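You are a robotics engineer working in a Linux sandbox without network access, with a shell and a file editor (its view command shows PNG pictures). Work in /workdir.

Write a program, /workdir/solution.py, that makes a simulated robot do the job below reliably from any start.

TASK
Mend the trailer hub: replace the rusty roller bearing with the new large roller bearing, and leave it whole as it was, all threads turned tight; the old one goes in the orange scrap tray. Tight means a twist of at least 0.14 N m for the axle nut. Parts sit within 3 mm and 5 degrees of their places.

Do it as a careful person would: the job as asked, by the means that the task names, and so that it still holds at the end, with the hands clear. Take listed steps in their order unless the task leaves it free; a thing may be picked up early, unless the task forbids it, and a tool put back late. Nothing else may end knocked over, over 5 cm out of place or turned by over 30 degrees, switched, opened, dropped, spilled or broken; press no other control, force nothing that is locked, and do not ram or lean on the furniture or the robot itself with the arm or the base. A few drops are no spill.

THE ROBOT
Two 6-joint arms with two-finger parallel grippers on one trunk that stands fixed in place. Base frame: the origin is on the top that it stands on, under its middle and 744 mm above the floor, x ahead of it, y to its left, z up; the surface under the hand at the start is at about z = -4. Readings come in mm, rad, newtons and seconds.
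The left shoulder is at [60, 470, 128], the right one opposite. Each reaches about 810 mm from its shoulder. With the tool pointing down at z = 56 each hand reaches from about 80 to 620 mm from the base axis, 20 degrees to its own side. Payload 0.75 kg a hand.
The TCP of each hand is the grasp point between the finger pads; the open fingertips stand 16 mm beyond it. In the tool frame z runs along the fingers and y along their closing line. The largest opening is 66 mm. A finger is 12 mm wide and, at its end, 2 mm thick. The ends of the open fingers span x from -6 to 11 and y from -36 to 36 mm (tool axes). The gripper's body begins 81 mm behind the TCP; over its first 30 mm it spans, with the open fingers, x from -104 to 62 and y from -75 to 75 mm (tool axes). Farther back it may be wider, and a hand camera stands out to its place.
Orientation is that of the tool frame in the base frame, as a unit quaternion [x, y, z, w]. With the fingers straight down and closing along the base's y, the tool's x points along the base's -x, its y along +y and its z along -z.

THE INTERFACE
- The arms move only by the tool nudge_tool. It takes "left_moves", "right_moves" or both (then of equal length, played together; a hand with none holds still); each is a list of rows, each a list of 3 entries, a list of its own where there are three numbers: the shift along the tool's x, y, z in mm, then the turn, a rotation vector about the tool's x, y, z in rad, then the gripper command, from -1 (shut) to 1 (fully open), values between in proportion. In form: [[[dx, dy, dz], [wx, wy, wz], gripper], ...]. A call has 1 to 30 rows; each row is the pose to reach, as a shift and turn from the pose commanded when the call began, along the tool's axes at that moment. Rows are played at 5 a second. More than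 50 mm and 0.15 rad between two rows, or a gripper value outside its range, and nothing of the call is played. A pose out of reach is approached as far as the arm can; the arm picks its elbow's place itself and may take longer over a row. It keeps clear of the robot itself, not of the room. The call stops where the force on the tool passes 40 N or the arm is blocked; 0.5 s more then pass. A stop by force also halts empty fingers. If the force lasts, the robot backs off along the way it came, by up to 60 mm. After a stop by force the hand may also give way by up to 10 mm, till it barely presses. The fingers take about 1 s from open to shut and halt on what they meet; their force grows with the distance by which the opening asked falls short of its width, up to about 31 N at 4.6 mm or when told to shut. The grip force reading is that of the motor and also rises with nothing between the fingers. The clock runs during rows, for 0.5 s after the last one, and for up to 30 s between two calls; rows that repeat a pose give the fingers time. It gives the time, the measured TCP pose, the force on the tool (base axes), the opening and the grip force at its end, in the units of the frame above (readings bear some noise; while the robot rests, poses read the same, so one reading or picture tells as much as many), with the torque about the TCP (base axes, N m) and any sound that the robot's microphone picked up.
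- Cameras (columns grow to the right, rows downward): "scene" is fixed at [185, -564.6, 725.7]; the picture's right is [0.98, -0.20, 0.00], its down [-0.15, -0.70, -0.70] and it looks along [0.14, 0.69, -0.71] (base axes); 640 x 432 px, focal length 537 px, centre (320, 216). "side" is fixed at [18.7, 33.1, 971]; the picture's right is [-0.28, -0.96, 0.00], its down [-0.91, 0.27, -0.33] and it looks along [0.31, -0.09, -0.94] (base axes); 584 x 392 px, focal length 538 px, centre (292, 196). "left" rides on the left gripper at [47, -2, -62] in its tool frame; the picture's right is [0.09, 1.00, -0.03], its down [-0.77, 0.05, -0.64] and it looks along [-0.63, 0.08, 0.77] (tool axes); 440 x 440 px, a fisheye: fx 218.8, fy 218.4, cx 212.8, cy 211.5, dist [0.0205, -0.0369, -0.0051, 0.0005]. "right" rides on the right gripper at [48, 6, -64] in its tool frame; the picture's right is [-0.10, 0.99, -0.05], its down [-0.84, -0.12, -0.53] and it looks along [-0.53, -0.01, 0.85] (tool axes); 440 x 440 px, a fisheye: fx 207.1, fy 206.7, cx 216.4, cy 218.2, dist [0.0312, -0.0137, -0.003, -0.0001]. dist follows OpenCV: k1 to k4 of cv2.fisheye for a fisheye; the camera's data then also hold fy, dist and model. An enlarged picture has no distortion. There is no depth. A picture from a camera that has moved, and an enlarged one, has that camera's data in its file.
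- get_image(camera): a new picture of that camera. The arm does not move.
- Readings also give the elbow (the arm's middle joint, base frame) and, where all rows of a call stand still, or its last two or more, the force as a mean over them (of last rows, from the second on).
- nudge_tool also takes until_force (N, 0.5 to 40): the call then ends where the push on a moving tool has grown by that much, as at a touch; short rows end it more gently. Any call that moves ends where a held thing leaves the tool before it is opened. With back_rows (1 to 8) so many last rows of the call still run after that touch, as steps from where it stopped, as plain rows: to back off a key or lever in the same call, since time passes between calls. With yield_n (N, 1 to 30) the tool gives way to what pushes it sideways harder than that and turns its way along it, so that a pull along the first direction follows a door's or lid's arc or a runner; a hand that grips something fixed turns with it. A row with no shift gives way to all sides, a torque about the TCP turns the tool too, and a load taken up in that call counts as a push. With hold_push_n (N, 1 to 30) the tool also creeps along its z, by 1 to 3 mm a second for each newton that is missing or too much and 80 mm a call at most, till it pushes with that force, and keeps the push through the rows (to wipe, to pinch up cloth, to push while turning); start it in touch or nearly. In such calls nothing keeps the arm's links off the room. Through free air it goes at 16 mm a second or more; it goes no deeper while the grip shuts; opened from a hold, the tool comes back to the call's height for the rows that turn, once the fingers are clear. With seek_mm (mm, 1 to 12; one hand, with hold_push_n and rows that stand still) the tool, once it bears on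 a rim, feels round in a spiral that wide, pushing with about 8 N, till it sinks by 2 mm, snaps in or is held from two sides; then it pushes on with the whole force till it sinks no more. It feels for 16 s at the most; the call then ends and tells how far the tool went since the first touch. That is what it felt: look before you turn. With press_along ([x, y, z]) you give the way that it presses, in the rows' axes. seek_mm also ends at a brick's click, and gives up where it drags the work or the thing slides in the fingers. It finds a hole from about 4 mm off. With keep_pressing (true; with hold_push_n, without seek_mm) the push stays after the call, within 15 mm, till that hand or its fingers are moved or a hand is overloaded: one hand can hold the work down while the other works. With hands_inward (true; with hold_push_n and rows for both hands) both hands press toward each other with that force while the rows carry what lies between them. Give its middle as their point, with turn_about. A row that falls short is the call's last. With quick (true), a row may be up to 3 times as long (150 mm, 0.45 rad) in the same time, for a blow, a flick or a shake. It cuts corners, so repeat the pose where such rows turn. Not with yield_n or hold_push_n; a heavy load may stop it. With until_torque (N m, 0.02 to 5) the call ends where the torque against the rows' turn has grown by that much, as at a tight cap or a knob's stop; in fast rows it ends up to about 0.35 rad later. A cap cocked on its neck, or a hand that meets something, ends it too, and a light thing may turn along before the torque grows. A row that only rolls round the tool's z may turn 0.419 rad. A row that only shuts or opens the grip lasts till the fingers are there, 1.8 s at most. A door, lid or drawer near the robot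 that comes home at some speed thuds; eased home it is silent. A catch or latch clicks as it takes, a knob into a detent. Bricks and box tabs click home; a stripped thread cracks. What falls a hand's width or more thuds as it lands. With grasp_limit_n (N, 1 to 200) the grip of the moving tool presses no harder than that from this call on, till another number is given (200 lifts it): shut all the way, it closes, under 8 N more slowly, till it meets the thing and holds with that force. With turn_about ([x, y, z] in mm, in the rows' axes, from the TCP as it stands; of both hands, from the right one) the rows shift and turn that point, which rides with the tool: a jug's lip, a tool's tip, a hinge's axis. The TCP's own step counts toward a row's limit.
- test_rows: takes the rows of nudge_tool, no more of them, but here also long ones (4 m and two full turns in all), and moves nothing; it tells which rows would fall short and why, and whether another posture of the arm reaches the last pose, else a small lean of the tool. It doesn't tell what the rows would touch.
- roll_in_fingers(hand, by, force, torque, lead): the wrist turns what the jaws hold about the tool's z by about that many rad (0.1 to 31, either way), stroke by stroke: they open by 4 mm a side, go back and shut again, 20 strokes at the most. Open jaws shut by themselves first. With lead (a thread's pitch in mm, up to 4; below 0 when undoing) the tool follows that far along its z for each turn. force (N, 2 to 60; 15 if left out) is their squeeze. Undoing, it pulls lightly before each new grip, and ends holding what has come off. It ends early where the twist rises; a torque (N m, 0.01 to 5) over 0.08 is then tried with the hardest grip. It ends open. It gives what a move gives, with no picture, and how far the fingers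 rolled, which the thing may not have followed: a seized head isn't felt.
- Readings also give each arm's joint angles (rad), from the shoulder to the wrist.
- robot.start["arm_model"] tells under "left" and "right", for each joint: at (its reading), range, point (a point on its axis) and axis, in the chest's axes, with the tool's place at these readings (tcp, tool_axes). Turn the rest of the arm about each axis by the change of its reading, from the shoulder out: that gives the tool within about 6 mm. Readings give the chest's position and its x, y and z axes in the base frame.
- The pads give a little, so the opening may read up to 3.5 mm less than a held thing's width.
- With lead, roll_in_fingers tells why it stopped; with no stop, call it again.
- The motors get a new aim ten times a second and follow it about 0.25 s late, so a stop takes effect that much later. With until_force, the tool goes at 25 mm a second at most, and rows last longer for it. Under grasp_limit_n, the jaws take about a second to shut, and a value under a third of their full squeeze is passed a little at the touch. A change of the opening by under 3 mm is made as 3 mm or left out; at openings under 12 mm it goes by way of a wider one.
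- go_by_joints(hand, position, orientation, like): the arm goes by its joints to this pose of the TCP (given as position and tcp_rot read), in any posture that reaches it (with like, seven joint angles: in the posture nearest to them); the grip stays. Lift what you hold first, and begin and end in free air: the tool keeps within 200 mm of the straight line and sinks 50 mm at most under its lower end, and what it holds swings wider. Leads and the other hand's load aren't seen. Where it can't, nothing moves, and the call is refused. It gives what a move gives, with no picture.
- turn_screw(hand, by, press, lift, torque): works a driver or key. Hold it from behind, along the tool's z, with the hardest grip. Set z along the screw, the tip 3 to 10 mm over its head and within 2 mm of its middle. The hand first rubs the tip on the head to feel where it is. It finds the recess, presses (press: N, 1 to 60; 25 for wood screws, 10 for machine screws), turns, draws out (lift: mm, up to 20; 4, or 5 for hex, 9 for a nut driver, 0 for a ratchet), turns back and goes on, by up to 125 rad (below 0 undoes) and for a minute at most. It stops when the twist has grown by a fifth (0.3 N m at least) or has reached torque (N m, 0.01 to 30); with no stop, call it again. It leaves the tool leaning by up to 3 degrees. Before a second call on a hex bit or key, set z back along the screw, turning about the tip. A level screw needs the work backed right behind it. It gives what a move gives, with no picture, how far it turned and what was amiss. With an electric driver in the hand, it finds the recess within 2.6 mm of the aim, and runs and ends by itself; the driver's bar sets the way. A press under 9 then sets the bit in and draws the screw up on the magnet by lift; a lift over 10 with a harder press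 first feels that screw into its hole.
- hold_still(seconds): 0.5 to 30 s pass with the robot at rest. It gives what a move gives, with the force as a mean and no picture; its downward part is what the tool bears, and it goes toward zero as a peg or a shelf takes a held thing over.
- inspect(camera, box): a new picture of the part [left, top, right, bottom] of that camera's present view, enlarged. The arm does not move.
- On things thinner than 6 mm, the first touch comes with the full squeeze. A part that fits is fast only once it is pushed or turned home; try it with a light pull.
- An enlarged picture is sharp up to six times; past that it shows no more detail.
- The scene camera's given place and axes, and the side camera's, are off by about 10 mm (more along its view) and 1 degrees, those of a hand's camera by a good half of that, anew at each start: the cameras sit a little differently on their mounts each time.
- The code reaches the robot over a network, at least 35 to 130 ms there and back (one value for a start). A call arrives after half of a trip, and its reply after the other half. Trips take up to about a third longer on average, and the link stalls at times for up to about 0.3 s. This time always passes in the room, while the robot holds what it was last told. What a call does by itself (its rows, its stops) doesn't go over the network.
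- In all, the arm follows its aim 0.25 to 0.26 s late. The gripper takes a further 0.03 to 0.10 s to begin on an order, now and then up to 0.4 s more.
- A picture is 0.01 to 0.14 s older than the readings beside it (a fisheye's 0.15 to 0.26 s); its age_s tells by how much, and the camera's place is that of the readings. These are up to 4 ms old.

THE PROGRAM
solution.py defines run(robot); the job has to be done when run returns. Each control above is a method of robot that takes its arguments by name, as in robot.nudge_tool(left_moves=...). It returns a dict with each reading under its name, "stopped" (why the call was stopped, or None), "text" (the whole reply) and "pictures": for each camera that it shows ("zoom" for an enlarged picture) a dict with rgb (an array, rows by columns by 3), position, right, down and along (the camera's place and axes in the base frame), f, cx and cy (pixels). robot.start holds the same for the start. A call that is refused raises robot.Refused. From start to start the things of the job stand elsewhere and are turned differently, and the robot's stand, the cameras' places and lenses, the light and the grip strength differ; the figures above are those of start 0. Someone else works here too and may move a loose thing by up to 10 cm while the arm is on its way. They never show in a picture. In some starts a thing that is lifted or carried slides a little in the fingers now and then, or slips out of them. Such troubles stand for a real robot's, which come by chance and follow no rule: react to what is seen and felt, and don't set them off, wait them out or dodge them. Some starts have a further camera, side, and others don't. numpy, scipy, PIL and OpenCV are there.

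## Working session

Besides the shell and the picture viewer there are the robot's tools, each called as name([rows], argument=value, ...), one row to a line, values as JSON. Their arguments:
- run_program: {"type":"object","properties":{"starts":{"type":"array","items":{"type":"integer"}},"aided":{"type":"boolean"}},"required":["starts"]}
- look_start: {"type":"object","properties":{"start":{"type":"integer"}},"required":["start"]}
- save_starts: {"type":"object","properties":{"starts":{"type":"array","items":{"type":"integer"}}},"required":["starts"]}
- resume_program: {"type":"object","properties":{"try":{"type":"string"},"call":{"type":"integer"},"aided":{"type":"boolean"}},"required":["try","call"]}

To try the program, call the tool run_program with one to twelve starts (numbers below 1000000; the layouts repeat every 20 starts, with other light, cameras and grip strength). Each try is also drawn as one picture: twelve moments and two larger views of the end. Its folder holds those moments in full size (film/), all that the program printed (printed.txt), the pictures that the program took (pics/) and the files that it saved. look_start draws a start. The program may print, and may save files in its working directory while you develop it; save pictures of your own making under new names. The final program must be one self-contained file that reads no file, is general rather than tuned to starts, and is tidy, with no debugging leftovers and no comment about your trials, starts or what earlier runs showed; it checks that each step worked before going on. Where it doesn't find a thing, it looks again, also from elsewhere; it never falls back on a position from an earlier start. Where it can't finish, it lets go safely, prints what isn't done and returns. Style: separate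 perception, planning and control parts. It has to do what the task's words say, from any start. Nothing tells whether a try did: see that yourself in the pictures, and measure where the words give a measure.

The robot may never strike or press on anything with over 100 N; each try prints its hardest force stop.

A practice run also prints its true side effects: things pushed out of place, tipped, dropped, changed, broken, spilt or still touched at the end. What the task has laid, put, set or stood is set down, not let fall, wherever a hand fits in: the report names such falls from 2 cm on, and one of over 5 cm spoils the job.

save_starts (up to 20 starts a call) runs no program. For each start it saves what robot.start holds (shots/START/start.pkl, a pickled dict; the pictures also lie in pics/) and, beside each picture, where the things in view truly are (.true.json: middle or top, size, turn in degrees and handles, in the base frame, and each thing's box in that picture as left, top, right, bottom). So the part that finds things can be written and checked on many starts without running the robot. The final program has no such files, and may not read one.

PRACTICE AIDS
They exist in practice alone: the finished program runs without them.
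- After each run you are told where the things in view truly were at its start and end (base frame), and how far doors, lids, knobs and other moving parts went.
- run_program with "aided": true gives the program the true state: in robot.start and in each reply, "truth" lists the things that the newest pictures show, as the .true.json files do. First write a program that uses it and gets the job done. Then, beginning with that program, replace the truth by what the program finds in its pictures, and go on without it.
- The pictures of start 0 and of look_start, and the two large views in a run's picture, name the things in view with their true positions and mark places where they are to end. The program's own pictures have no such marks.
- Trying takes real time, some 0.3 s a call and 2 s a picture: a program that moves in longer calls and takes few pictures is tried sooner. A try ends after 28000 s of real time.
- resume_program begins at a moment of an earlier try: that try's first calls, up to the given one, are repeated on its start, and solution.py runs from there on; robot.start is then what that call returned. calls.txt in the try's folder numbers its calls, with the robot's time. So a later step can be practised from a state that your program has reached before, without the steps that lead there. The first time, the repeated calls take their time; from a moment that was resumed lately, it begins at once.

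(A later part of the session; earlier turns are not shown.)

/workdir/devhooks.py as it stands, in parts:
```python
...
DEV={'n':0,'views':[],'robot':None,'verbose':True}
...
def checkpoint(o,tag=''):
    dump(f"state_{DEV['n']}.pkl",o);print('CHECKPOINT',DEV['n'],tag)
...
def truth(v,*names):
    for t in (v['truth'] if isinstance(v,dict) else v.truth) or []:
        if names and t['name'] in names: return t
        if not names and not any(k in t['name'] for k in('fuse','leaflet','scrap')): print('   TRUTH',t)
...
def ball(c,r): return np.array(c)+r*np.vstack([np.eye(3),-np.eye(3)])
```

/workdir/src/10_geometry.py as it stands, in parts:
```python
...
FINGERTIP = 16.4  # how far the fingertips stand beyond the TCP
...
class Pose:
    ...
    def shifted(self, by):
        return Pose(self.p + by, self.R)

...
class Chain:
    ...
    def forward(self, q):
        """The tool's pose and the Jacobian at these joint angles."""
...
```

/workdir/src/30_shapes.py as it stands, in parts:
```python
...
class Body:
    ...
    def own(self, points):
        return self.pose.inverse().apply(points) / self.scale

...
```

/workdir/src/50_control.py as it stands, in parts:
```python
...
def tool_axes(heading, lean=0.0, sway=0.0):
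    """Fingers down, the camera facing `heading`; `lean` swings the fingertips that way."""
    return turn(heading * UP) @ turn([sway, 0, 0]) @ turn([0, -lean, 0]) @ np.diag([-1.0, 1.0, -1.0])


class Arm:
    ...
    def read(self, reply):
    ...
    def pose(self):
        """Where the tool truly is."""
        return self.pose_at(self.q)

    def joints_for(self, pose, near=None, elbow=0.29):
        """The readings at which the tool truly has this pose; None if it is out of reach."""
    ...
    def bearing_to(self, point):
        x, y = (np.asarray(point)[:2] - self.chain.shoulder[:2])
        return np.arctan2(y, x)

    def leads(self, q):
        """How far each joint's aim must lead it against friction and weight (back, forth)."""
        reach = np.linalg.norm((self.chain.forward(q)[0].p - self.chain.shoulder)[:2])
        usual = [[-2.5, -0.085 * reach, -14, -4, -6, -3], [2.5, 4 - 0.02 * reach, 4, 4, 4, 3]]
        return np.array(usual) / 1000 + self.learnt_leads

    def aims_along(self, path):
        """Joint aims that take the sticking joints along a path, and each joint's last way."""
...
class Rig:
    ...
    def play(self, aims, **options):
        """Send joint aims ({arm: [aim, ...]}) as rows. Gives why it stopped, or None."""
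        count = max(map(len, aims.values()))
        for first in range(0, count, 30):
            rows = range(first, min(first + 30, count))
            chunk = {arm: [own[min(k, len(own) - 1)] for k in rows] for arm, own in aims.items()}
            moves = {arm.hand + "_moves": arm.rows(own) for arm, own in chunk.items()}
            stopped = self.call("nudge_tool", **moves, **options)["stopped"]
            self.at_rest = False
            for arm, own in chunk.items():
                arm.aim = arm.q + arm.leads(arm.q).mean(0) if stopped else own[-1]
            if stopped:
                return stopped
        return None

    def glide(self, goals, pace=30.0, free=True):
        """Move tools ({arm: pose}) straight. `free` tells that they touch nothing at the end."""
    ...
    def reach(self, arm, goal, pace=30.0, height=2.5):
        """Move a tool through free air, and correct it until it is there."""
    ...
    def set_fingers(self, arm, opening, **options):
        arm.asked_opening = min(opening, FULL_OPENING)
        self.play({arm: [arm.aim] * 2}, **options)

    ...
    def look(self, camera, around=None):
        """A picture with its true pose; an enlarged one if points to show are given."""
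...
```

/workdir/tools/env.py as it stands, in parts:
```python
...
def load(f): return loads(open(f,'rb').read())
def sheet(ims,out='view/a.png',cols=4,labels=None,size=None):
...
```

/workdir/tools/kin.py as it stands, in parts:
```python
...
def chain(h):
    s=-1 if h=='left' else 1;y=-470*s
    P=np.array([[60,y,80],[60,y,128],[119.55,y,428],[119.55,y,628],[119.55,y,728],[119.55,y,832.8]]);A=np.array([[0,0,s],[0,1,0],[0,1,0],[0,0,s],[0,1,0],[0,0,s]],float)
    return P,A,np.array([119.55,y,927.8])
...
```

```bash
cd /workdir && cat src/20_views.py src/30_shapes.py build.py devhooks.py tools/env.py last.sh; cat exp.py
```

```text
# =============================================================================
# Perception: cameras and self-calibration
# =============================================================================


class View:
    """One picture with its lens and its pose in the base frame."""

    def __init__(self, picture):
        self.rgb = np.ascontiguousarray(picture["rgb"], dtype=np.uint8)
        self.size = np.array(self.rgb.shape[1::-1])
        axes = np.column_stack([picture["right"], picture["down"], picture["along"]])
        self.pose = Pose(picture["position"], nearest_rotation(axes))
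        self.focal = np.array([picture["f"], picture.get("fy", picture["f"])], float)
        self.centre = np.array([picture["cx"], picture["cy"]]) - 0.5
        self.dist = picture.get("dist") if picture.get("model") == "fisheye" else None
        self.tool = None     # for a hand's camera: the pose of that hand ...
        self.opening = None  # ... and the opening of its fingers

    def _bend(self, angle):
        return 1 + sum(k * angle ** (2 * i + 2) for i, k in enumerate(self.dist))

    def project(self, points):
        v = (np.asarray(points, float) - self.pose.p) @ self.pose.R
        if self.dist is None:
            return v[..., :2] / np.maximum(v[..., 2:], 1e-3) * self.focal + self.centre
        off = np.linalg.norm(v[..., :2], axis=-1, keepdims=True) + 1e-12
        angle = np.minimum(np.arctan2(off, v[..., 2:]), 1.35)
        return v[..., :2] / off * angle * self._bend(angle) * self.focal + self.centre

    def own_rays(self, pixels):
        """Directions of the pixels in the camera's own axes."""
        m = (np.asarray(pixels, float) - self.centre) / self.focal
        if self.dist is None:
            return unit(np.concatenate([m, np.ones_like(m[..., :1])], -1))
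        bent = angle = np.linalg.norm(m, axis=-1, keepdims=True) + 1e-12
        for _ in range(8):
            angle = np.minimum(bent / self._bend(angle), 1.35)
        return np.concatenate([m / bent * np.sin(angle), np.cos(angle)], -1)

    def rays(self, pixels):
        return self.own_rays(pixels) @ self.pose.R.T

    def on_level(self, pixels, z):
        """Where the pixels' rays meet the level plane at height z."""
        rays = self.rays(pixels)
        return self.pose.p + rays * (z - self.pose.p[2]) / np.minimum(rays[..., 2:], -1e-3)

    def shows(self, points, margin=3):
        """Which points lie in the picture."""
        pixels = self.project(points)
        inside = np.all((pixels >= margin) & (pixels < self.size - margin), axis=-1)
        ahead = unit(np.asarray(points, float) - self.pose.p) @ self.pose.axis > 0.3
        if self.dist is not None:
            inside &= np.linalg.norm(pixels - self.centre, axis=-1) < 0.96 * self.focal[0] - margin
        return inside & ahead


def sample(image, pixels):
    """Bilinear samples of an image at pixels of any shape (..., 2)."""
    flat = np.asarray(pixels, np.float32).reshape(-1, 2)
    rows = -(-len(flat) // 1024)
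    grid = np.zeros((rows * 1024, 2), np.float32)
    grid[:len(flat)] = np.clip(flat, -1, 4000)
    values = cv2.remap(image, grid.reshape(rows, 1024, 2), None, cv2.INTER_LINEAR,
                       borderMode=cv2.BORDER_REPLICATE)
    return values.reshape((-1,) + image.shape[2:])[:len(flat)].reshape(
        np.shape(pixels)[:-1] + image.shape[2:])


def find_features(view):
    """SIFT features of a fisheye picture, found in an angle-true projection of it."""
    size, focal = 760, 330.0

    def directions(pixels):
        m = (pixels - size / 2) / focal
        off = np.linalg.norm(m, axis=-1, keepdims=True) + 1e-9
        angle = 2 * np.arctan(off / 2)
        return np.concatenate([m / off * np.sin(angle), np.cos(angle)], -1)

    far = view.pose.apply(1000 * directions(np.dstack(np.meshgrid(*[np.arange(size)] * 2))))
    grey = cv2.remap(cv2.cvtColor(view.rgb, cv2.COLOR_RGB2GRAY),
                     view.project(far).astype(np.float32), None, cv2.INTER_CUBIC)
    usable = view.shows(far, 6) & ~behind_fingers(view, far, 8.0)
    sift = cv2.SIFT_create(nfeatures=1200, contrastThreshold=0.012)
    points, descriptors = sift.detectAndCompute(grey, usable.astype(np.uint8))
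    if descriptors is None:
        return np.zeros((0, 3)), np.zeros((0, 128), np.float32)
    descriptors = np.sqrt(descriptors / descriptors.sum(1, keepdims=True))
    return directions(np.array([p.pt for p in points]) - 0.25), descriptors


def match_features(a, b):
    """Index pairs of descriptors that are each other's clear best match."""
    if min(len(a), len(b)) < 3:
        return np.zeros(0, int), np.zeros(0, int)
    distance = np.maximum(2 - 2 * a @ b.T, 0)
    best, rows = distance.argmin(1), np.arange(len(a))
    clear = distance[rows, best] < 0.55 * np.partition(distance, 1, axis=1)[:, 1]
    clear &= distance.argmin(0)[best] == rows
    return rows[clear], best[clear]


def behind_fingers(view, points, margin):
    """Which points a hand camera's own fingers may hide. A finger is taken as a wedge."""
    hidden = np.zeros(np.shape(points)[:-1], bool)
    if view.tool is None:
        return hidden
    to_tool = view.tool.inverse()
    eye = to_tool.apply(view.pose.p)
    ray = to_tool.apply(points) - eye
    for side in (-1, 1):
        tip = np.array([PAD_MIDDLE, side * view.opening / 2, FINGERTIP])
        faces = [([0, -side, 0], 0), ([0, 0, 1], 0), ([0, side, 0.36], 2),
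                 ([1, 0, 0.28], 5.2), ([-1, 0, 0.22], 5.2)]
        enter, leave = np.zeros(hidden.shape), np.ones(hidden.shape)
        for normal, reach in faces:
            room = reach + margin - np.dot(eye - tip, normal)
            rate = ray @ np.array(normal, float) + 1e-9
            enter = np.where(rate < 0, np.maximum(enter, room / rate), enter)
            leave = np.where(rate > 0, np.minimum(leave, room / rate), leave)
        hidden |= enter < leave
    return hidden


@dataclass
class Shot:
    """A hand camera's picture with the arm's readings, for the calibration."""
    hand: str
    view: View
    chain: Chain
    q: np.ndarray


class Calibration:
    """Finds the joints' zero errors and the cameras' true mounts from features of the room.

    Per hand the unknowns are six joint offsets, the camera's shift and turn on the
    tool, and a shift of the whole arm, each in units of its likely size.
    """

    SIZES = np.r_[0.006, 0.01, 0.01, 0.06, 0.06, 0.06, [5.0] * 3, [0.006] * 3, [8.0] * 3]

    def __init__(self, mounts):
        self.given_mounts = mounts
        self.x = np.zeros(2 * len(self.SIZES))
        self.shots, self.features = [], []
        self.pairs, self.rays = np.zeros((0, 2), int), np.zeros((0, 2, 3))
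        self.covariance = np.eye(len(self.x))

    def add(self, shot):
        rays, descriptors = find_features(shot.view)
        for k, (other_rays, other_descriptors) in enumerate(self.features):
            if np.linalg.norm(shot.view.pose.p - self.shots[k].view.pose.p) < 25:
                continue
            mine, theirs = match_features(descriptors, other_descriptors)
            if len(mine) >= 12:
                self.pairs = np.vstack([self.pairs, np.tile([len(self.shots), k], (len(mine), 1))])
                self.rays = np.vstack([self.rays, np.stack([rays[mine], other_rays[theirs]], 1)])
        self.shots.append(shot)
        self.features.append((rays, descriptors))

    def result(self, hand, x=None):
        """Joint offsets, camera mount and shift of one arm."""
        own = (self.x if x is None else x).reshape(2, -1)[HANDS.index(hand)] * self.SIZES
        given = self.given_mounts[hand]
        return own[:6], Pose(given.p + own[6:9], turn(own[9:12]) @ given.R), own[12:]

    def _sight_lines(self, x):
        results = {hand: self.result(hand, x) for hand in HANDS}
        cameras = []
        for shot in self.shots:
            offsets, mount, shift = results[shot.hand]
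            cameras.append(shot.chain.forward(shot.q + offsets)[0].shifted(shift) @ mount)
        places = np.array([c.p for c in cameras])[self.pairs]
        axes = np.array([c.R for c in cameras])[self.pairs]
        return places, np.einsum("nkij,nkj->nki", axes, self.rays)

    def _misses(self, x):
        """By what angle each pair of matched sight lines misses meeting."""
        places, rays = self._sight_lines(x)
        base = unit(places[:, 1] - places[:, 0])
        a, b = np.cross(base, rays[:, 0]), np.cross(base, rays[:, 1])
        return np.sum(a * rays[:, 1], 1) / np.sqrt(np.sum(a * a + b * b, 1) + 1e-3)

    def solve(self):
        for spread in (0.05, 0.03, 0.02, 0.01, 0.006, 0.003, 0.002, 0.0015, 0.0015, 0.0015):
            weight = 1 / (1 + (self._misses(self.x) / spread) ** 2) / spread
            self.x, self.covariance = gauss_newton(
                lambda x: np.r_[weight * self._misses(x), x], self.x, 1)

    def room_points(self):
        """The matched features' places, where the two sight lines cross well."""
        places, rays = self._sight_lines(self.x)
        normal = np.cross(rays[:, 0], rays[:, 1])
        sine = np.linalg.norm(normal, axis=1)
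        depth = np.sum(np.cross(places[:, 1] - places[:, 0], rays[:, 1]) * normal, 1) / (sine ** 2 + 1e-9)
        good = (np.abs(self._misses(self.x)) < 0.002) & (sine > 0.15) & (depth > 80)
        return (places[:, 0] + rays[:, 0] * depth[:, None])[good]


# =============================================================================
# Perception: fitting the outlines of turned parts to pictures
# =============================================================================


class Shape:
    """A turned part. Its outline lists (radius, height, marks) once round the section.

    The mark "o" tells that this corner shows as a circle, "|" that the wall from it
    to the next corner shows against the background.
    """

    GRID = 8  # cells per mm of the section's raster

    def __init__(self, outline):
        self.outline = outline
        self.corners = np.array([corner[:2] for corner in outline], float)
        self.radius, self.height = self.corners.max(0)
        section = np.zeros((int(self.height * self.GRID) + 8, int(self.radius * self.GRID) + 4), np.uint8)
        cv2.fillPoly(section, [np.round(self.corners * self.GRID + [0, 4]).astype(np.int32)], 1)
        self.section = cv2.erode(section, np.ones((5, 5), np.uint8)) > 0

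    def contains(self, points):
        rows, columns = self.section.shape
        row = np.clip(np.round(points[..., 2] * self.GRID) + 4, 0, rows - 1)
        column = np.minimum(np.round(np.hypot(points[..., 0], points[..., 1]) * self.GRID), columns - 1)
        return self.section[row.astype(int), column.astype(int)]

    def edges(self, eye):
        """Points on the edges that may show from the eye, and the edges' directions."""
        points, directions = [np.zeros((0, 3))], [np.zeros((0, 3))]
        for k, (r, z, marks) in enumerate(self.outline):
            if "o" in marks:
                angles = np.linspace(0, 2 * np.pi, 60, endpoint=False)
                points.append(ring(r, z, angles))
                directions.append(ring(1, 0, angles + np.pi / 2))
            if "|" in marks:
                r2, z2 = self.corners[(k + 1) % len(self.corners)]
                grazing = (r + (r2 - r) * (eye[2] - z) / (z2 - z)) / max(np.hypot(*eye[:2]), 1e-6)
                for side in (-1, 1) if abs(grazing) < 0.95 else ():
                    angle = np.arctan2(eye[1], eye[0]) + side * np.arccos(grazing)
                    a, b = ring(r, z, [angle]), ring(r2, z2, [angle])
                    points.append(a + np.linspace(0.15, 0.85, 6)[:, None] * (b - a))
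                    directions.append(np.repeat(unit(b - a), 6, axis=0))
        return np.vstack(points), np.vstack(directions)


def ring(radius, z, angles=np.linspace(0, 2 * np.pi, 24, endpoint=False)):
    angles = np.asarray(angles, float)
    return np.column_stack([radius * np.cos(angles), radius * np.sin(angles), np.full(len(angles), z)])


@dataclass
class Body:
    """A shape at a pose (that of the middle of its foot) and at the size of this start."""
    shape: Shape
    pose: Pose
    scale: float

    def place(self, points):
        return self.pose.apply(np.asarray(points, float) * self.scale)

    def own(self, points):
        return self.pose.inverse().apply(points) / self.scale

    def at(self, pose):
        return Body(self.shape, pose, self.scale)

    def hull(self, margin=0.0):
        radius, height = self.shape.radius + margin, self.shape.height
        return self.place(np.vstack([ring(radius, -margin / 2), ring(radius, height + margin / 2)]))


def in_sight(view, points, bodies):
    """Which points are in the picture and hidden by none of the bodies or fingers."""
    seen = view.shows(points) & ~behind_fingers(view, points, 1.5)
    steps = np.r_[np.arange(0.5, 8, 0.5), np.arange(8, 150, 2.0)]
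    to_eye = view.pose.p - points
    distance = np.linalg.norm(to_eye, axis=1)
    way = points[:, None] + unit(to_eye)[:, None] * np.minimum(steps, distance[:, None])[..., None]
    for body in bodies:
        seen &= ~body.shape.contains(body.own(way)).any(1)
    return seen


def visible_edges(view, body, others):
    """The body's edge points that the view shows (own axes), and their normals in the picture."""
    points, directions = body.shape.edges(body.own(view.pose.p))
    seen = in_sight(view, body.place(points), [body] + [b for b in others if b is not body])
    points, directions = points[seen], directions[seen]
    along = unit(view.project(body.place(points + 0.1 * directions)) - view.project(body.place(points)))
    return points, along[:, ::-1] * [1, -1]


def slopes(view, blur):
    """The picture's colour gradients: three channels across, then three down."""
    image = cv2.GaussianBlur(16 * np.sqrt(view.rgb.astype(np.float32) + 8), (0, 0), blur)
    gain = blur / 3.2
    return [cv2.Sobel(image, cv2.CV_32F, *order, scale=gain) for order in ((1, 0), (0, 1))]


def edge_strength(gradients, pixels, normals):
    """How strongly the picture changes across the edges, less what it does along them."""
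    gx, gy = (sample(g, pixels) for g in gradients)
    nx, ny = normals[..., :1].astype(np.float32), normals[..., 1:].astype(np.float32)
    across = np.linalg.norm(gx * nx + gy * ny, axis=-1)
    along = np.linalg.norm(gx * ny - gy * nx, axis=-1)
    return across, np.maximum(across - 2 * along, 0)


def nearest_edges(gradients, pixels, normals, span):
    """The offset along each normal to the likeliest edge, and how sure that edge is (0 to 1)."""
    offsets = np.arange(-np.ceil(span) - 1, np.ceil(span) + 2)
    across, clean = edge_strength(gradients, pixels[:, None] + offsets[:, None] * normals[:, None],
                                  normals[:, None])
    before, here, after = across[:, :-2], across[:, 1:-1], across[:, 2:]
    sureness = ((here >= before) & (here > after)) * clean[:, 1:-1] ** 2 / (clean[:, 1:-1] ** 2 + 50)
    fine = offsets[1:-1] + np.clip(0.5 * (before - after) / np.minimum(before - 2 * here + after, -1e-6), -1, 1)
    pick = np.arange(len(pixels)), (sureness * np.exp(-(fine / span) ** 2)).argmax(1)
    return fine[pick], sureness[pick]


@dataclass
class Fit:
    x: np.ndarray
    bodies: list
    support: float  # the share of the expected edge points that the pictures show
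    spread: np.ndarray


def fit_bodies(views, build, x, doubt, others=(), spans=(6, 4, 3, 2, 2)):
    """Adjust x so that the edges of the bodies build(x) lie on those of the pictures.

    Zero is the expected x, and `doubt` tells how far each entry may lie from it.
    """
    x, doubt = np.array(x, float), np.array(doubt, float)
    gradients = [slopes(view, 1.1) for view in views]
    for span in spans:
        bodies, found = build(x), []
        for (view, gradient), (k, body) in itertools.product(zip(views, gradients), enumerate(bodies)):
            points, normals = visible_edges(view, body, bodies + list(others))
            if len(points):
                pixels = view.project(body.place(points))
                offsets, sureness = nearest_edges(gradient, pixels, normals, span)
                weights = sureness / (1 + (2 * offsets / span) ** 2)
                found.append((view, k, points, normals, pixels + offsets[:, None] * normals, weights,
                              sureness * (np.abs(offsets) < 2)))
        if not found:
            return Fit(x, bodies, 0.0, doubt)

        def residual(y):
            moved = build(y)
            return np.concatenate([y / doubt] + [
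                np.sqrt(weights) * np.sum((view.project(moved[k].place(points)) - goal) * normals, 1) / 2
                for view, k, points, normals, goal, weights, _ in found])

        x, covariance = gauss_newton(residual, x, 2)
    support = np.concatenate([entry[-1] for entry in found])
    return Fit(x, build(x), float(support.sum() / max(len(support), 30)), np.sqrt(np.diag(covariance)))


def best_shifts(views, bodies, shifts, blur, others=(), count=1, apart=3.0):
    """Of many trial shifts of the bodies, those under which their edges show best."""
    scores = np.zeros(len(shifts))
    for view in views:
        gradients = slopes(view, blur)
        for body in bodies:
            points, normals = visible_edges(view, body, list(bodies) + list(others))
            for first in range(0, len(shifts) if len(points) else 0, 1500):
                pixels = view.project(body.place(points) + shifts[first:first + 1500, None])
                clean = edge_strength(gradients, pixels, normals)[1]
                scores[first:first + 1500] += (clean / (clean + 15)).sum(1)
    best = []
    for _ in range(count):
        best.append(shifts[scores.argmax()])
        scores[np.linalg.norm(shifts - best[-1], axis=1) < apart] = -1
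    return best


def lattice(reach, step):
    """Shifts that fill a box with these half sizes."""
    steps = np.broadcast_to(step, 3)
    lines = [np.arange(-np.ceil(r / s), np.ceil(r / s) + 1) * s for r, s in zip(reach, steps)]
    return np.stack(np.meshgrid(*lines), -1).reshape(-1, 3)


"""build.py final | build.py exp.py [runs/xxx/state_N.pkl]"""
import sys,glob,base64,zlib,re
src=''.join(open(f).read() for f in sorted(glob.glob('src/*.py')))
if sys.argv[1]=='final':
    src=''.join(l for l in src.splitlines(True) if not l.rstrip().endswith('#DBG')).rstrip()+'\n'
else:
    src+='\n'+open('devhooks.py').read()+open(sys.argv[1]).read()
    if len(sys.argv)>2:
        src+=f"\nSTATE_N={re.findall(r'state_(\d+)',sys.argv[2])[0]}\nSTATE={base64.b64encode(zlib.compress(open(sys.argv[2],'rb').read()))!r}\n"
open('solution.py','w').write(src);compile(src,'solution.py','exec');print(len(src),'bytes')
# ---- development only ----
import pickle, base64, zlib, io, traceback, sys
np.set_printoptions(precision=2,suppress=True,linewidth=220)
DEV={'n':0,'views':[],'robot':None,'verbose':True}
class _P(pickle.Pickler):
    def persistent_id(s,o):
        if o is DEV['robot']: return 'robot'
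        if isinstance(o,type) and globals().get(o.__name__) is o and o.__module__==Pose.__module__: return 'class:'+o.__name__
class _U(pickle.Unpickler):
    def persistent_load(s,p): return DEV['robot'] if p=='robot' else globals()[p[6:]]
def dumps(o):
    b=io.BytesIO();_P(b).dump(o);return b.getvalue()
def loads(b): return _U(io.BytesIO(b)).load()
def dump(name,o): open(name,'wb').write(dumps(o))
def resumed(robot):
    DEV['robot']=robot
    if globals().get('STATE'):
        DEV['n']=STATE_N
        return loads(zlib.decompress(base64.b64decode(STATE)))
def checkpoint(o,tag=''):
    dump(f"state_{DEV['n']}.pkl",o);print('CHECKPOINT',DEV['n'],tag)
_call=Rig.call
def _dev_call(s,name,**kw):
    r=_call(s,name,**kw);DEV['n']+=1;DEV['last']=r
    if 'left_position' in r and name!='hold_still':
        for h,a in s.arms.items():
            if h+'_moves' in kw or kw.get('hand')==h:
                P=a.pose;extra={k:v for k,v in r.items() if not k.startswith(('left_','right_','chest')) and 'joints allow' not in k and k not in('text','t','pictures','truth') and v is not None}
                if DEV['verbose']: print(f"  [{DEV['n']}] {r['t']} {h[0]} {name[:5]}{len(kw.get(h+'_moves',[]))} p={np.round(P.p,1)} ax={np.round(np.degrees(P.axis[:2]),1)} q6={a.q[5]:.2f} F={np.round(a.force).astype(int)} Tz={a.torque[2]} w={a.opening}",extra or '')
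    return r
Rig.call=_dev_call
_look=Rig.look
def _dev_look(s,*a,**k):
    v=_look(s,*a,**k);v.n=DEV['n'];v.truth=DEV['last'].get('truth');v.name=a[0];DEV['views'].append(v);return v
Rig.look=_dev_look
def truth(v,*names):
    for t in (v['truth'] if isinstance(v,dict) else v.truth) or []:
        if names and t['name'] in names: return t
        if not names and not any(k in t['name'] for k in('fuse','leaflet','scrap')): print('   TRUTH',t)
def run(robot):
    try: experiment(robot,resumed(robot))
    except Exception: traceback.print_exc(file=sys.stdout)
    dump('views.pkl',DEV['views'])
    print('.'*10+'\n'*3200)

def ball(c,r): return np.array(c)+r*np.vstack([np.eye(3),-np.eye(3)])
import os
os.environ['OMP_NUM_THREADS']=os.environ['OPENBLAS_NUM_THREADS']='1'
import glob,time
for _f in sorted(glob.glob('src/*.py'))+['devhooks.py']: exec(compile(open(_f).read(),_f,'exec'))
def load(f): return loads(open(f,'rb').read())
def sheet(ims,out='view/a.png',cols=4,labels=None,size=None):
    ims=[np.ascontiguousarray(i).copy() for i in ims]
    if size: ims=[cv2.resize(i,None,fx=size/max(i.shape[:2]),fy=size/max(i.shape[:2]),interpolation=cv2.INTER_AREA) for i in ims]
    h=max(i.shape[0] for i in ims);w=max(i.shape[1] for i in ims);cols=min(cols,len(ims));M=np.zeros((h*-(-len(ims)//cols),w*cols,3),np.uint8)
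    for k,i in enumerate(ims):
        if labels is not None:
            cv2.putText(i,str(labels[k]),(3,14),0,0.45,(0,0,0),3);cv2.putText(i,str(labels[k]),(3,14),0,0.45,(255,255,0),1)
        M[k//cols*h:,k%cols*w:][:i.shape[0],:i.shape[1]]=i
    cv2.imwrite(out,M[...,::-1])
def overlay(v,bodies,others=(),col=(0,255,0),im=None):
    im=v.rgb.copy() if im is None else im
    for b in bodies:
        p,n=visible_edges(v,b,list(bodies)+list(others))
        for u in v.project(b.place(p)): cv2.circle(im,tuple(np.round(u*16).astype(int)),12,col,-1,cv2.LINE_AA,4)
    return im
R=${1:-$(ls -d runs/* | tail -1)}; echo $R; grep -v '^$' $R/printed.txt | sed "s/'name': //; s/'centre'/c/; s/'size'/s/; s/'foot_top_z'/z/; s/\.0\b//g"
def survey(rig,A,c,r,B=None):
    hd=A.bearing_to(c);z=max(c[2]+50,170)
    for d,head,lean in (([0,0,z],hd,0),([-50,0,z],0,15),([0,-50,z],hd*1.6,15),([0,0,z],hd,0)):
        rig.reach(A,Pose(np.r_[c[:2],0]+d,tool_axes(head,np.radians(lean))))
        v=rig.look(A.hand,ball(c,r))
    truth(v)
    if B: truth(rig.look(B.hand,ball(c,r)))
def experiment(robot,rig):
    A,B=rig.arms['right'],rig.arms['left']
    c=np.array([333.2,-76.6,0]);hd=A.bearing_to(c);R=tool_axes(hd)
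    def at(p,z,x=2.5): return Pose(np.r_[p[:2],z+FINGERTIP]-R[:,0]*x,R)
    rig.glide({B:Pose([290,110,200],tool_axes(-1.3,0.5))})
    rig.glide({B:Pose([300,100,110],tool_axes(-1.3,0.8))})
    truth(rig.look('left',ball(c+[0,0,70],75)))
    rig.reach(A,at(c,140));rig.glide({A:at(c,111)},8)
    rig.set_fingers(A,0)
    rig.look('right',ball(c+[0,0,120],40))
    a0=A.pose
    aim0=A.pose_at(A.aim)
    for dz in range(8,65,8):
        rig.play({A:[A.joints_for(aim0.shifted([0,0,dz-k])) for k in (6,4,2,0)]})
    truth(rig.look('left',ball(c+[0,0,130],55)))
    rig.glide({A:A.pose.at_height(185)},10)
    p=np.array([330,-220,0])
    rig.reach(A,at(p,168));rig.reach(A,at(p,25))
    truth(rig.look('right',ball(A.pose.p-[0,0,10],40)))
    rig.glide({A:A.pose.at_height(FINGERTIP+6)},4,free=False)
    rig.set_fingers(A,66)
    rig.glide({A:A.pose.at_height(180)})
    survey(rig,A,c+[0,0,105],36,B)
    checkpoint(rig)
```

```bash
cd /workdir && ./last.sh 2>/dev/null || bash last.sh; ls runs/007_start3 runs/007_start3/pics runs/007_start3/film
```

```text
runs/007_start3
  [102] 130.6 l nudge16 p=[290.2 110.3 200.6] ax=[  7.4 -26.2] q6=-0.35 F=[-3  4 -2] Tz=-0.03 w=66 
  [103] 132.5 l nudge6 p=[299.5 100.2 109.3] ax=[ 11.1 -39.3] q6=-1.16 F=[0 0 3] Tz=-0.12 w=66 
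   TRUTH {'large roller bearing', c: [226, -174, 7], s: [45, 45, 17], 'yaw': -15, 'tilt': 0, z: [-1, 16]}
   TRUTH {'trailer hub', c: [332, -76, 71], s: [109, 109, 55], 'yaw': -94, 'tilt': 0, z: [43, 99]}
   TRUTH {'small roller bearing', c: [332, -76, 101], s: [37, 37, 18], 'yaw': -94, 'tilt': 0, z: [92, 110]}
   TRUTH {'dust cap', c: [332, -76, 118], s: [51, 51, 35], 'yaw': -94, 'tilt': 0, z: [101, 135]}
  [106] 135.1 r nudge3 p=[334.1 -74.8 154.2] ax=[-0.1 -0. ] q6=0.01 F=[0 3 2] Tz=-0.02 w=66 
  [107] 136.3 r nudge3 p=[334.9 -75.3 153.3] ax=[-0.2 -0.1] q6=0.01 F=[1 0 1] Tz=-0.02 w=66 
  [108] 137.6 r nudge3 p=[334.7 -74.7 151.9] ax=[-0.3  0.1] q6=0.01 F=[2 3 3] Tz=0 w=66 
  [109] 139.4 r nudge6 p=[333.8 -74.5 127.5] ax=[-0.3 -0.1] q6=0.01 F=[2 2 3] Tz=-0.04 w=66 
  [110] 141.6 r nudge2 p=[334.8 -75.6 125.2] ax=[ 0.  -0.5] q6=0.01 F=[-2 -3  7] Tz=0 w=49.9 {'heard': 'pop'}
  [113] 144.4 r nudge4 p=[334.8 -75.5 125.4] ax=[-0.2 -0.7] q6=0.01 F=[-2 -2 -7] Tz=0.01 w=49.9 
  [114] 145.8 r nudge4 p=[334.8 -75.5 125.3] ax=[-0.7 -1.4] q6=0.01 F=[  0  -1 -16] Tz=-0.02 w=49.9 
  [115] 147.3 r nudge4 p=[334.5 -75.3 125.3] ax=[-1.1 -2.1] q6=0.01 F=[  0  -2 -22] Tz=-0.04 w=49.9 
  [116] 148.7 r nudge4 p=[333.8 -76.5 129.8] ax=[-1.4 -2.7] q6=0.01 F=[ -1  -2 -26] Tz=0.01 w=49.9 
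  [117] 150.1 r nudge4 p=[332.4 -78.  136. ] ax=[-1.9 -3.3] q6=0.01 F=[ -5  -8 -25] Tz=-0.06 w=49.2 
  [118] 151.6 r nudge4 p=[332.1 -77.9 136.8] ax=[-2.4 -3.7] q6=0.01 F=[ -4  -7 -34] Tz=0.04 w=49.2 
  [119] 153 r nudge4 p=[332.2 -78.2 137.2] ax=[-2.9 -4. ] q6=0.01 F=[ 0 -1  8] Tz=-0.03 w=49 {'stopped': 'stopped in row 4 (right hand): the force on the tool passed its limit at 40 N (the readings are from after the stop); the commanded pose is now the measured one', 'stops so far': '1, the hardest at 40 N', 'stopped in row 4 (right hand)': 'the force on the tool passed its limit at 40 N (the readings are from after the stop); the commanded pose is now the measured one'}
  [120] 155 r nudge4 p=[334.5 -74.9 164.5] ax=[-1.7 -3. ] q6=0.01 F=[0 2 1] Tz=0.03 w=0 {'stopped': 'stopped in row 4 (right hand): the held thing left the tool; the commanded pose is now the measured one', 'heard': 'snap', 'stops so far': '1, the hardest at 40 N', 'stopped in row 4 (right hand)': 'the held thing left the tool; the commanded pose is now the measured one'}
   TRUTH {'large roller bearing', c: [226, -174, 7], s: [45, 45, 17], 'yaw': -15, 'tilt': 0, z: [-1, 16]}
   TRUTH {'trailer hub', c: [332, -76, 71], s: [109, 109, 55], 'yaw': -94, 'tilt': 0, z: [43, 99]}
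   TRUTH {'small roller bearing', c: [332, -76, 101], s: [37, 37, 18], 'yaw': -94, 'tilt': 0, z: [92, 110]}
   TRUTH {'dust cap', c: [332, -76, 119], s: [51, 51, 35], 'yaw': -88, 'tilt': 0, z: [102, 137]}
  [123] 158.2 r nudge5 p=[335.4 -73.6 181.8] ax=[-1.7 -3.2] q6=0.01 F=[-5 -9 -3] Tz=0.02 w=0 {'stops so far': '1, the hardest at 40 N'}
  [124] 160.2 r nudge7 p=[ 331.9 -217.9  180.9] ax=[-0.5 -0.5] q6=-0.20 F=[5 4 2] Tz=-0.05 w=0 {'stops so far': '1, the hardest at 40 N'}
  [125] 161.8 r nudge5 p=[ 331.9 -218.6  183.1] ax=[-0.2 -0.1] q6=-0.20 F=[4 3 1] Tz=0.02 w=0 {'stops so far': '1, the hardest at 40 N'}
  [126] 163.1 r nudge3 p=[ 331.6 -218.9  183.6] ax=[-0.2  0. ] q6=-0.20 F=[5 4 2] Tz=-0.02 w=0 {'stops so far': '1, the hardest at 40 N'}
  [127] 164.3 r nudge3 p=[ 330.9 -218.3  183.8] ax=[-0.   0.3] q6=-0.20 F=[5 4 2] Tz=0.01 w=0 {'stops so far': '1, the hardest at 40 N'}
  [128] 165.6 r nudge3 p=[ 331.2 -218.1  183.9] ax=[0.1 0.4] q6=-0.20 F=[3 4 2] Tz=0.03 w=0 {'stops so far': '1, the hardest at 40 N'}
  [129] 167.6 r nudge7 p=[ 330.  -218.7   41.7] ax=[ 0.1 -0.3] q6=-0.20 F=[1 1 2] Tz=-0.01 w=0 {'stops so far': '1, the hardest at 40 N'}
  [130] 168.9 r nudge3 p=[ 330.6 -218.2   40.8] ax=[ 0.4 -0.1] q6=-0.20 F=[1 1 2] Tz=-0.03 w=0 {'stops so far': '1, the hardest at 40 N'}
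  [131] 170.1 r nudge3 p=[ 330.6 -218.4   39.8] ax=[ 0.3 -0.2] q6=-0.20 F=[0 0 2] Tz=-0.03 w=0 {'stops so far': '1, the hardest at 40 N'}
  [132] 171.4 r nudge3 p=[ 330.6 -218.7   38.3] ax=[ 0.1 -0.3] q6=-0.20 F=[-1  0  3] Tz=-0.02 w=0 {'stops so far': '1, the hardest at 40 N'}
  [133] 172.6 r nudge3 p=[ 331.7 -217.8   38.4] ax=[ 0.4 -0.1] q6=-0.20 F=[1 0 1] Tz=-0.05 w=0 {'stops so far': '1, the hardest at 40 N'}
   TRUTH {'large roller bearing', c: [226, -174, 7], s: [45, 45, 17], 'yaw': -15, 'tilt': 0, z: [-1, 16]}
   TRUTH {'trailer hub', c: [332, -76, 71], s: [109, 109, 55], 'yaw': -94, 'tilt': 0, z: [43, 99]}
   TRUTH {'dust cap', c: [332, -76, 119], s: [51, 51, 35], 'yaw': -88, 'tilt': 0, z: [102, 137]}
  [136] 175.8 r nudge6 p=[ 331.6 -218.2   20.8] ax=[ 0.3 -0.3] q6=-0.20 F=[1 0 3] Tz=-0.02 w=0 {'stops so far': '1, the hardest at 40 N'}
  [137] 177.7 r nudge2 p=[ 331.7 -218.    20.2] ax=[ 0.4 -0.1] q6=-0.20 F=[1 0 2] Tz=-0.02 w=66 {'stops so far': '1, the hardest at 40 N'}
  [138] 179.9 r nudge8 p=[ 330.3 -216.4  183.3] ax=[0.2 0.3] q6=-0.21 F=[-1  0 -4] Tz=-0.04 w=66 {'stops so far': '1, the hardest at 40 N'}
  [139] 182 r nudge7 p=[333.8 -76.9 169.2] ax=[-0.1 -0.1] q6=0.01 F=[-4 -7 -2] Tz=0.02 w=66 {'stops so far': '1, the hardest at 40 N'}
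  [140] 183.2 r nudge3 p=[333.7 -76.7 169.3] ax=[-0.1 -0.1] q6=0.02 F=[-4 -5 -2] Tz=0 w=66 {'stops so far': '1, the hardest at 40 N'}
  [141] 184.5 r nudge3 p=[332.9 -76.4 168.9] ax=[-0.2 -0.1] q6=0.02 F=[-2 -2  1] Tz=0 w=66 {'stops so far': '1, the hardest at 40 N'}
  [144] 188.9 r nudge12 p=[283.3 -76.9 171.3] ax=[14.8  0.4] q6=1.22 F=[3 7 1] Tz=-0.02 w=66 {'stops so far': '1, the hardest at 40 N'}
  [147] 194.5 r nudge18 p=[ 333.7 -126.2  169.3] ax=[ 0.4 14.8] q6=-0.76 F=[-5 -6 -2] Tz=0 w=66 {'stops so far': '1, the hardest at 40 N'}
  [148] 195.8 r nudge3 p=[ 333.7 -126.2  169.3] ax=[ 0.4 14.8] q6=-0.76 F=[-2 -2 -2] Tz=0.02 w=66 {'stops so far': '1, the hardest at 40 N'}
  [149] 197 r nudge3 p=[ 333.7 -126.2  169.3] ax=[ 0.4 14.8] q6=-0.76 F=[-1 -1  0] Tz=-0.05 w=66 {'stops so far': '1, the hardest at 40 N'}
  [150] 198.2 r nudge3 p=[ 333.7 -126.2  169.3] ax=[ 0.4 14.8] q6=-0.76 F=[ 0 -1  0] Tz=0.01 w=66 {'stops so far': '1, the hardest at 40 N'}
  [151] 199.5 r nudge3 p=[ 332.9 -127.6  169. ] ax=[ 0.  14.6] q6=-0.76 F=[-4 -4 -1] Tz=0 w=66 {'stops so far': '1, the hardest at 40 N'}
  [152] 200.8 r nudge3 p=[ 333.9 -126.2  168.8] ax=[ 0.2 14.8] q6=-0.76 F=[-3 -3 -1] Tz=0 w=66 {'stops so far': '1, the hardest at 40 N'}
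  [155] 204.6 r nudge9 p=[333.3 -77.6 170.2] ax=[-0.2 -0.2] q6=0.01 F=[-4 -7 -4] Tz=0.01 w=66 {'stops so far': '1, the hardest at 40 N'}
  [156] 205.8 r nudge3 p=[333.4 -74.4 169.7] ax=[-0.2  0.5] q6=0.01 F=[ 0 -1 -1] Tz=0 w=66 {'stops so far': '1, the hardest at 40 N'}
  [157] 207 r nudge3 p=[332.7 -75.3 170. ] ax=[-0.4  0.2] q6=0.01 F=[-2 -5 -2] Tz=0 w=66 {'stops so far': '1, the hardest at 40 N'}
  [158] 208.3 r nudge3 p=[333.3 -77.4 169.7] ax=[-0.1 -0.5] q6=0.02 F=[ 0 -2  0] Tz=-0.03 w=66 {'stops so far': '1, the hardest at 40 N'}
  [159] 209.5 r nudge3 p=[333.3 -77.2 169.8] ax=[-0.1 -0.4] q6=0.02 F=[-4 -5 -2] Tz=-0.02 w=66 {'stops so far': '1, the hardest at 40 N'}
  [160] 210.8 r nudge3 p=[333.  -77.  169.8] ax=[-0.1 -0.4] q6=0.02 F=[-3 -5 -2] Tz=-0.03 w=66 {'stops so far': '1, the hardest at 40 N'}
   TRUTH {'large roller bearing', c: [226, -174, 7], s: [45, 45, 17], 'yaw': -15, 'tilt': 0, z: [-1, 16]}
   TRUTH {'trailer hub', c: [332, -76, 71], s: [109, 109, 55], 'yaw': -94, 'tilt': 0, z: [43, 99]}
   TRUTH {'dust cap', c: [332, -76, 119], s: [51, 51, 35], 'yaw': -88, 'tilt': 0, z: [102, 137]}
   TRUTH {'large roller bearing', c: [226, -174, 7], s: [45, 45, 17], 'yaw': -15, 'tilt': 0, z: [-1, 16]}
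   TRUTH {'trailer hub', c: [332, -76, 71], s: [109, 109, 55], 'yaw': -94, 'tilt': 0, z: [43, 99]}
   TRUTH {'small roller bearing', c: [332, -76, 101], s: [37, 37, 18], 'yaw': -94, 'tilt': 0, z: [92, 110]}
   TRUTH {'dust cap', c: [332, -76, 119], s: [51, 51, 35], 'yaw': -88, 'tilt': 0, z: [102, 137]}
CHECKPOINT 163 
..........
runs/007_start3:
calls.txt
film
film.png
pics
printed.txt
solution.py
state_163.pkl
views.pkl

runs/007_start3/film:
00_0s.png
01_16s.png
02_36s.png
03_48s.png
04_67s.png
05_83s.png
06_100s.png
07_120s.png
08_142s.png
09_158s.png
10_189s.png
11_212s.png

runs/007_start3/pics:
123_zoom.json
123_zoom.png
128_zoom.json
128_zoom.png
136_zoom.json
136_zoom.png
147_zoom.json
147_zoom.png
162_zoom.json
162_zoom.png
171_zoom.json
171_zoom.png
175_zoom.json
175_zoom.png
184_zoom.json
184_zoom.png
193_zoom.json
193_zoom.png
194_zoom.json
194_zoom.png
```

View /workdir/start0/pics/000_scene.png

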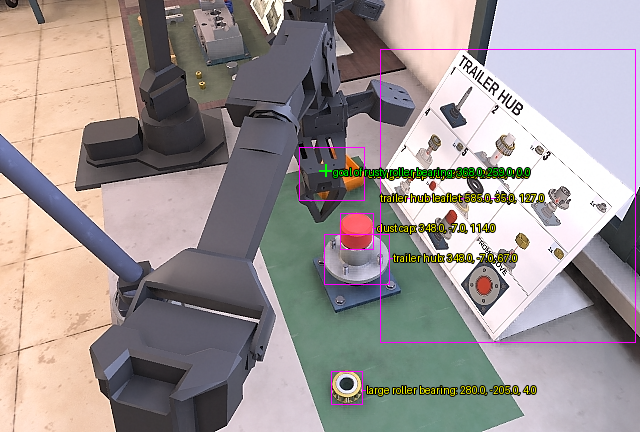

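```bash
cd /workdir && cat > /tmp/a.py <<'E'
exec(open('tools/env.py').read())
V=load('runs/007_start3/views.pkl')
sheet([V[k].rgb for k in (0,1,2,4,5,9)if k<len(V)]+[V[-1].rgb],cols=3,labels=[0,1,2,4,5,9,10])
E
python3 /tmp/a.py; ls view; ls runs/002_start0/pics | head -50
```

```text
a.png
b.png
sfm0.pkl
000_left.json
000_left.png
000_right.json
000_right.png
000_scene.json
000_scene.png
000_side.json
000_side.png
001_zoom.json
001_zoom.png
002_zoom.json
002_zoom.png
003_zoom.json
003_zoom.png
004_zoom.json
004_zoom.png
005_zoom.json
005_zoom.png
006_zoom.json
006_zoom.png
007_zoom.json
007_zoom.png
008_zoom.json
008_zoom.png
009_zoom.json
009_zoom.png
010_zoom.json
010_zoom.png
011_zoom.json
011_zoom.png
012_zoom.json
012_zoom.png
013_zoom.json
013_zoom.png
014_zoom.json
014_zoom.png
015_zoom.json
015_zoom.png
016_zoom.json
016_zoom.png
```

View /workdir/view/a.png

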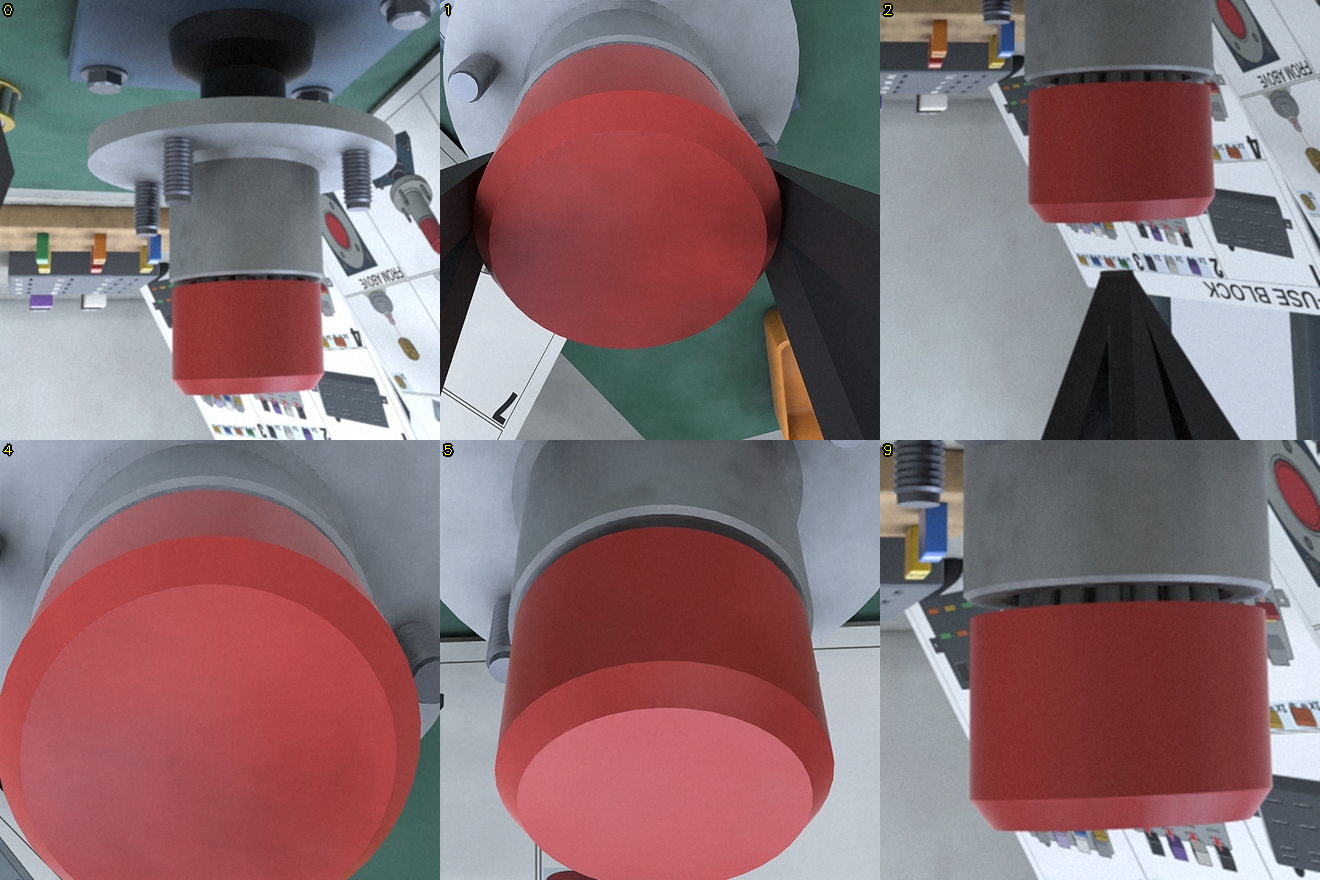

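```bash
cd /workdir && python3 - <<'E'
import re
s=open('devhooks.py').read()
s=s.replace("and 'joints allow' not in k and k not in('text','t','pictures','truth')","and 'joints allow' not in k and not k.startswith('stopped in') and k not in('text','t','pictures','truth','stops so far')")
s=s.replace("if DEV['verbose']: print(","if extra.get('stopped'): extra['stopped']=extra['stopped'].split('): ',1)[-1].split(';')[0][:70]\n                if DEV['verbose'] or extra: print(")
s=s.replace("        if not names and not any(k in t['name'] for k in('fuse','leaflet','scrap')): print('   TRUTH',t)\n",
"""    if not names: print('   TRUTH',' | '.join(f"{t['name'].replace(' roller bearing','')} {t.get('centre')} z{t.get('foot_top_z')} d{t['size'][0]} y{t.get('yaw')} t{t.get('tilt')}" for t in (v['truth'] if isinstance(v,dict) else v.truth) or [] if not any(k in t['name'] for k in('fuse','leaflet','scrap'))).replace('.0','').replace(', ',','))
""")
open('devhooks.py','w').write(s)
s=open('src/50_control.py').read()
s=s.replace("arm.aim = arm.q + arm.leads(arm.q).mean(0) if stopped else own[-1]","arm.aim = arm.q.copy() if stopped else own[-1]")
open('src/50_control.py','w').write(s)
E
cat > exp.py <<'E'
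KP=np.array([43,265,227,78,37,10.4])
def experiment(robot,rig):
    A,B=rig.arms['right'],rig.arms['left']
    c=np.array([333.2,-76.6,0]);hd=A.bearing_to(c);R=tool_axes(hd)
    def at(p,z,x=2.5): return Pose(np.r_[p[:2],z+FINGERTIP]-R[:,0]*x,R)
    rig.glide({B:Pose([290,110,200],tool_axes(-1.3,0.5))})
    rig.glide({B:Pose([300,100,110],tool_axes(-1.3,0.8))})
    see=lambda: truth(rig.look('left',ball(c+[0,0,120],42)))
    see()
    rig.reach(A,at(c,140));rig.glide({A:at(c,108)},8)
    see()
    checkpoint(rig)
    rig.set_fingers(A,56);see()
    rig.set_fingers(A,0);see()
    aim0=A.aim.copy();J=A.chain.forward(A.q+A.offsets)[1]
    per=J[2]/1000/KP
    up=A.aims_along([A.joints_for(A.pose.shifted([0,0,1.5]))])[0][0]
    print(per*1000,(up-aim0)*1000)
    rig.play({A:[aim0+(up-aim0)*k for k in (.3,.6,1)]});see()
    z0=A.pose.p[2]
    for F in range(5,36,5):
        if rig.play({A:[up+per*(F-k) for k in (3,1.5,0)]}): break
        see()
        if A.pose.p[2]>z0+8: break
    for k in range(4):
        rig.glide({A:at(c,min(A.pose.p[2]-FINGERTIP+10,165))},4,free=False);see()
    checkpoint(rig)
E
python3 build.py exp.py runs/006_start3/state_101.pkl
```

```text
42028 bytes
```

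resume_program(try="006_start3", call=101, aided=true)

```text
start 3: the program ran to its end; ended at 179 s after 51 calls; force stops 0; side effects: hb cap is still touched; hb nut was turned back after it was tightened; picture: runs/008_start3/film.png
truly, at the start (base frame, mm): large roller bearing middle [226.0, -174.0, 7.0], turned -15.0 degrees; trailer hub middle [332.0, -76.0, 71.0], turned -94.0 degrees; dust cap middle [332.0, -76.0, 118.0], turned -94.0 degrees; scrap top [312.0, 167.0, 3.0], turned -109.0 degrees; orange scrap tray middle [312.0, 167.0, 13.0], turned -109.0 degrees; trailer hub leaflet middle [511.0, -171.0, 124.0], turned -88.0 degrees; orange blade fuse middle [295.0, -464.0, 24.0], turned -90.0 degrees; green blade fuse middle [250.0, -464.0, 24.0], turned -90.0 degrees; blue blade fuse middle [339.0, -465.0, 24.0], turned -90.0 degrees; orange blade fuse middle [206.0, -464.0, 24.0], turned -90.0 degrees; fuse stand middle [272.0, -496.0, 9.0], turned -90.0 degrees; red blade fuse middle [294.0, -527.0, 24.0], turned -90.0 degrees; yellow blade fuse middle [250.0, -527.0, 24.0], turned -90.0 degrees; yellow blade fuse middle [339.0, -527.0, 24.0], turned -90.0 degrees; green blade fuse middle [205.0, -527.0, 24.0], turned -90.0 degrees
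truly, at the end (base frame, mm): large roller bearing middle [226.0, -174.0, 7.0], turned -15.0 degrees; trailer hub middle [332.0, -76.0, 71.0], turned -94.0 degrees; small roller bearing middle [332.0, -76.0, 101.0], turned -94.0 degrees; dust cap middle [332.0, -76.0, 120.0], turned -82.0 degrees; scrap top [312.0, 167.0, 3.0], turned -109.0 degrees; orange scrap tray middle [312.0, 167.0, 13.0], turned -109.0 degrees; trailer hub leaflet middle [511.0, -171.0, 124.0], turned -88.0 degrees; blue blade fuse middle [339.0, -465.0, 24.0], turned -90.0 degrees; orange blade fuse middle [295.0, -464.0, 24.0], turned -90.0 degrees; green blade fuse middle [250.0, -464.0, 24.0], turned -90.0 degrees; orange blade fuse middle [206.0, -464.0, 24.0], turned -90.0 degrees; fuse stand middle [272.0, -496.0, 9.0], turned -90.0 degrees
```

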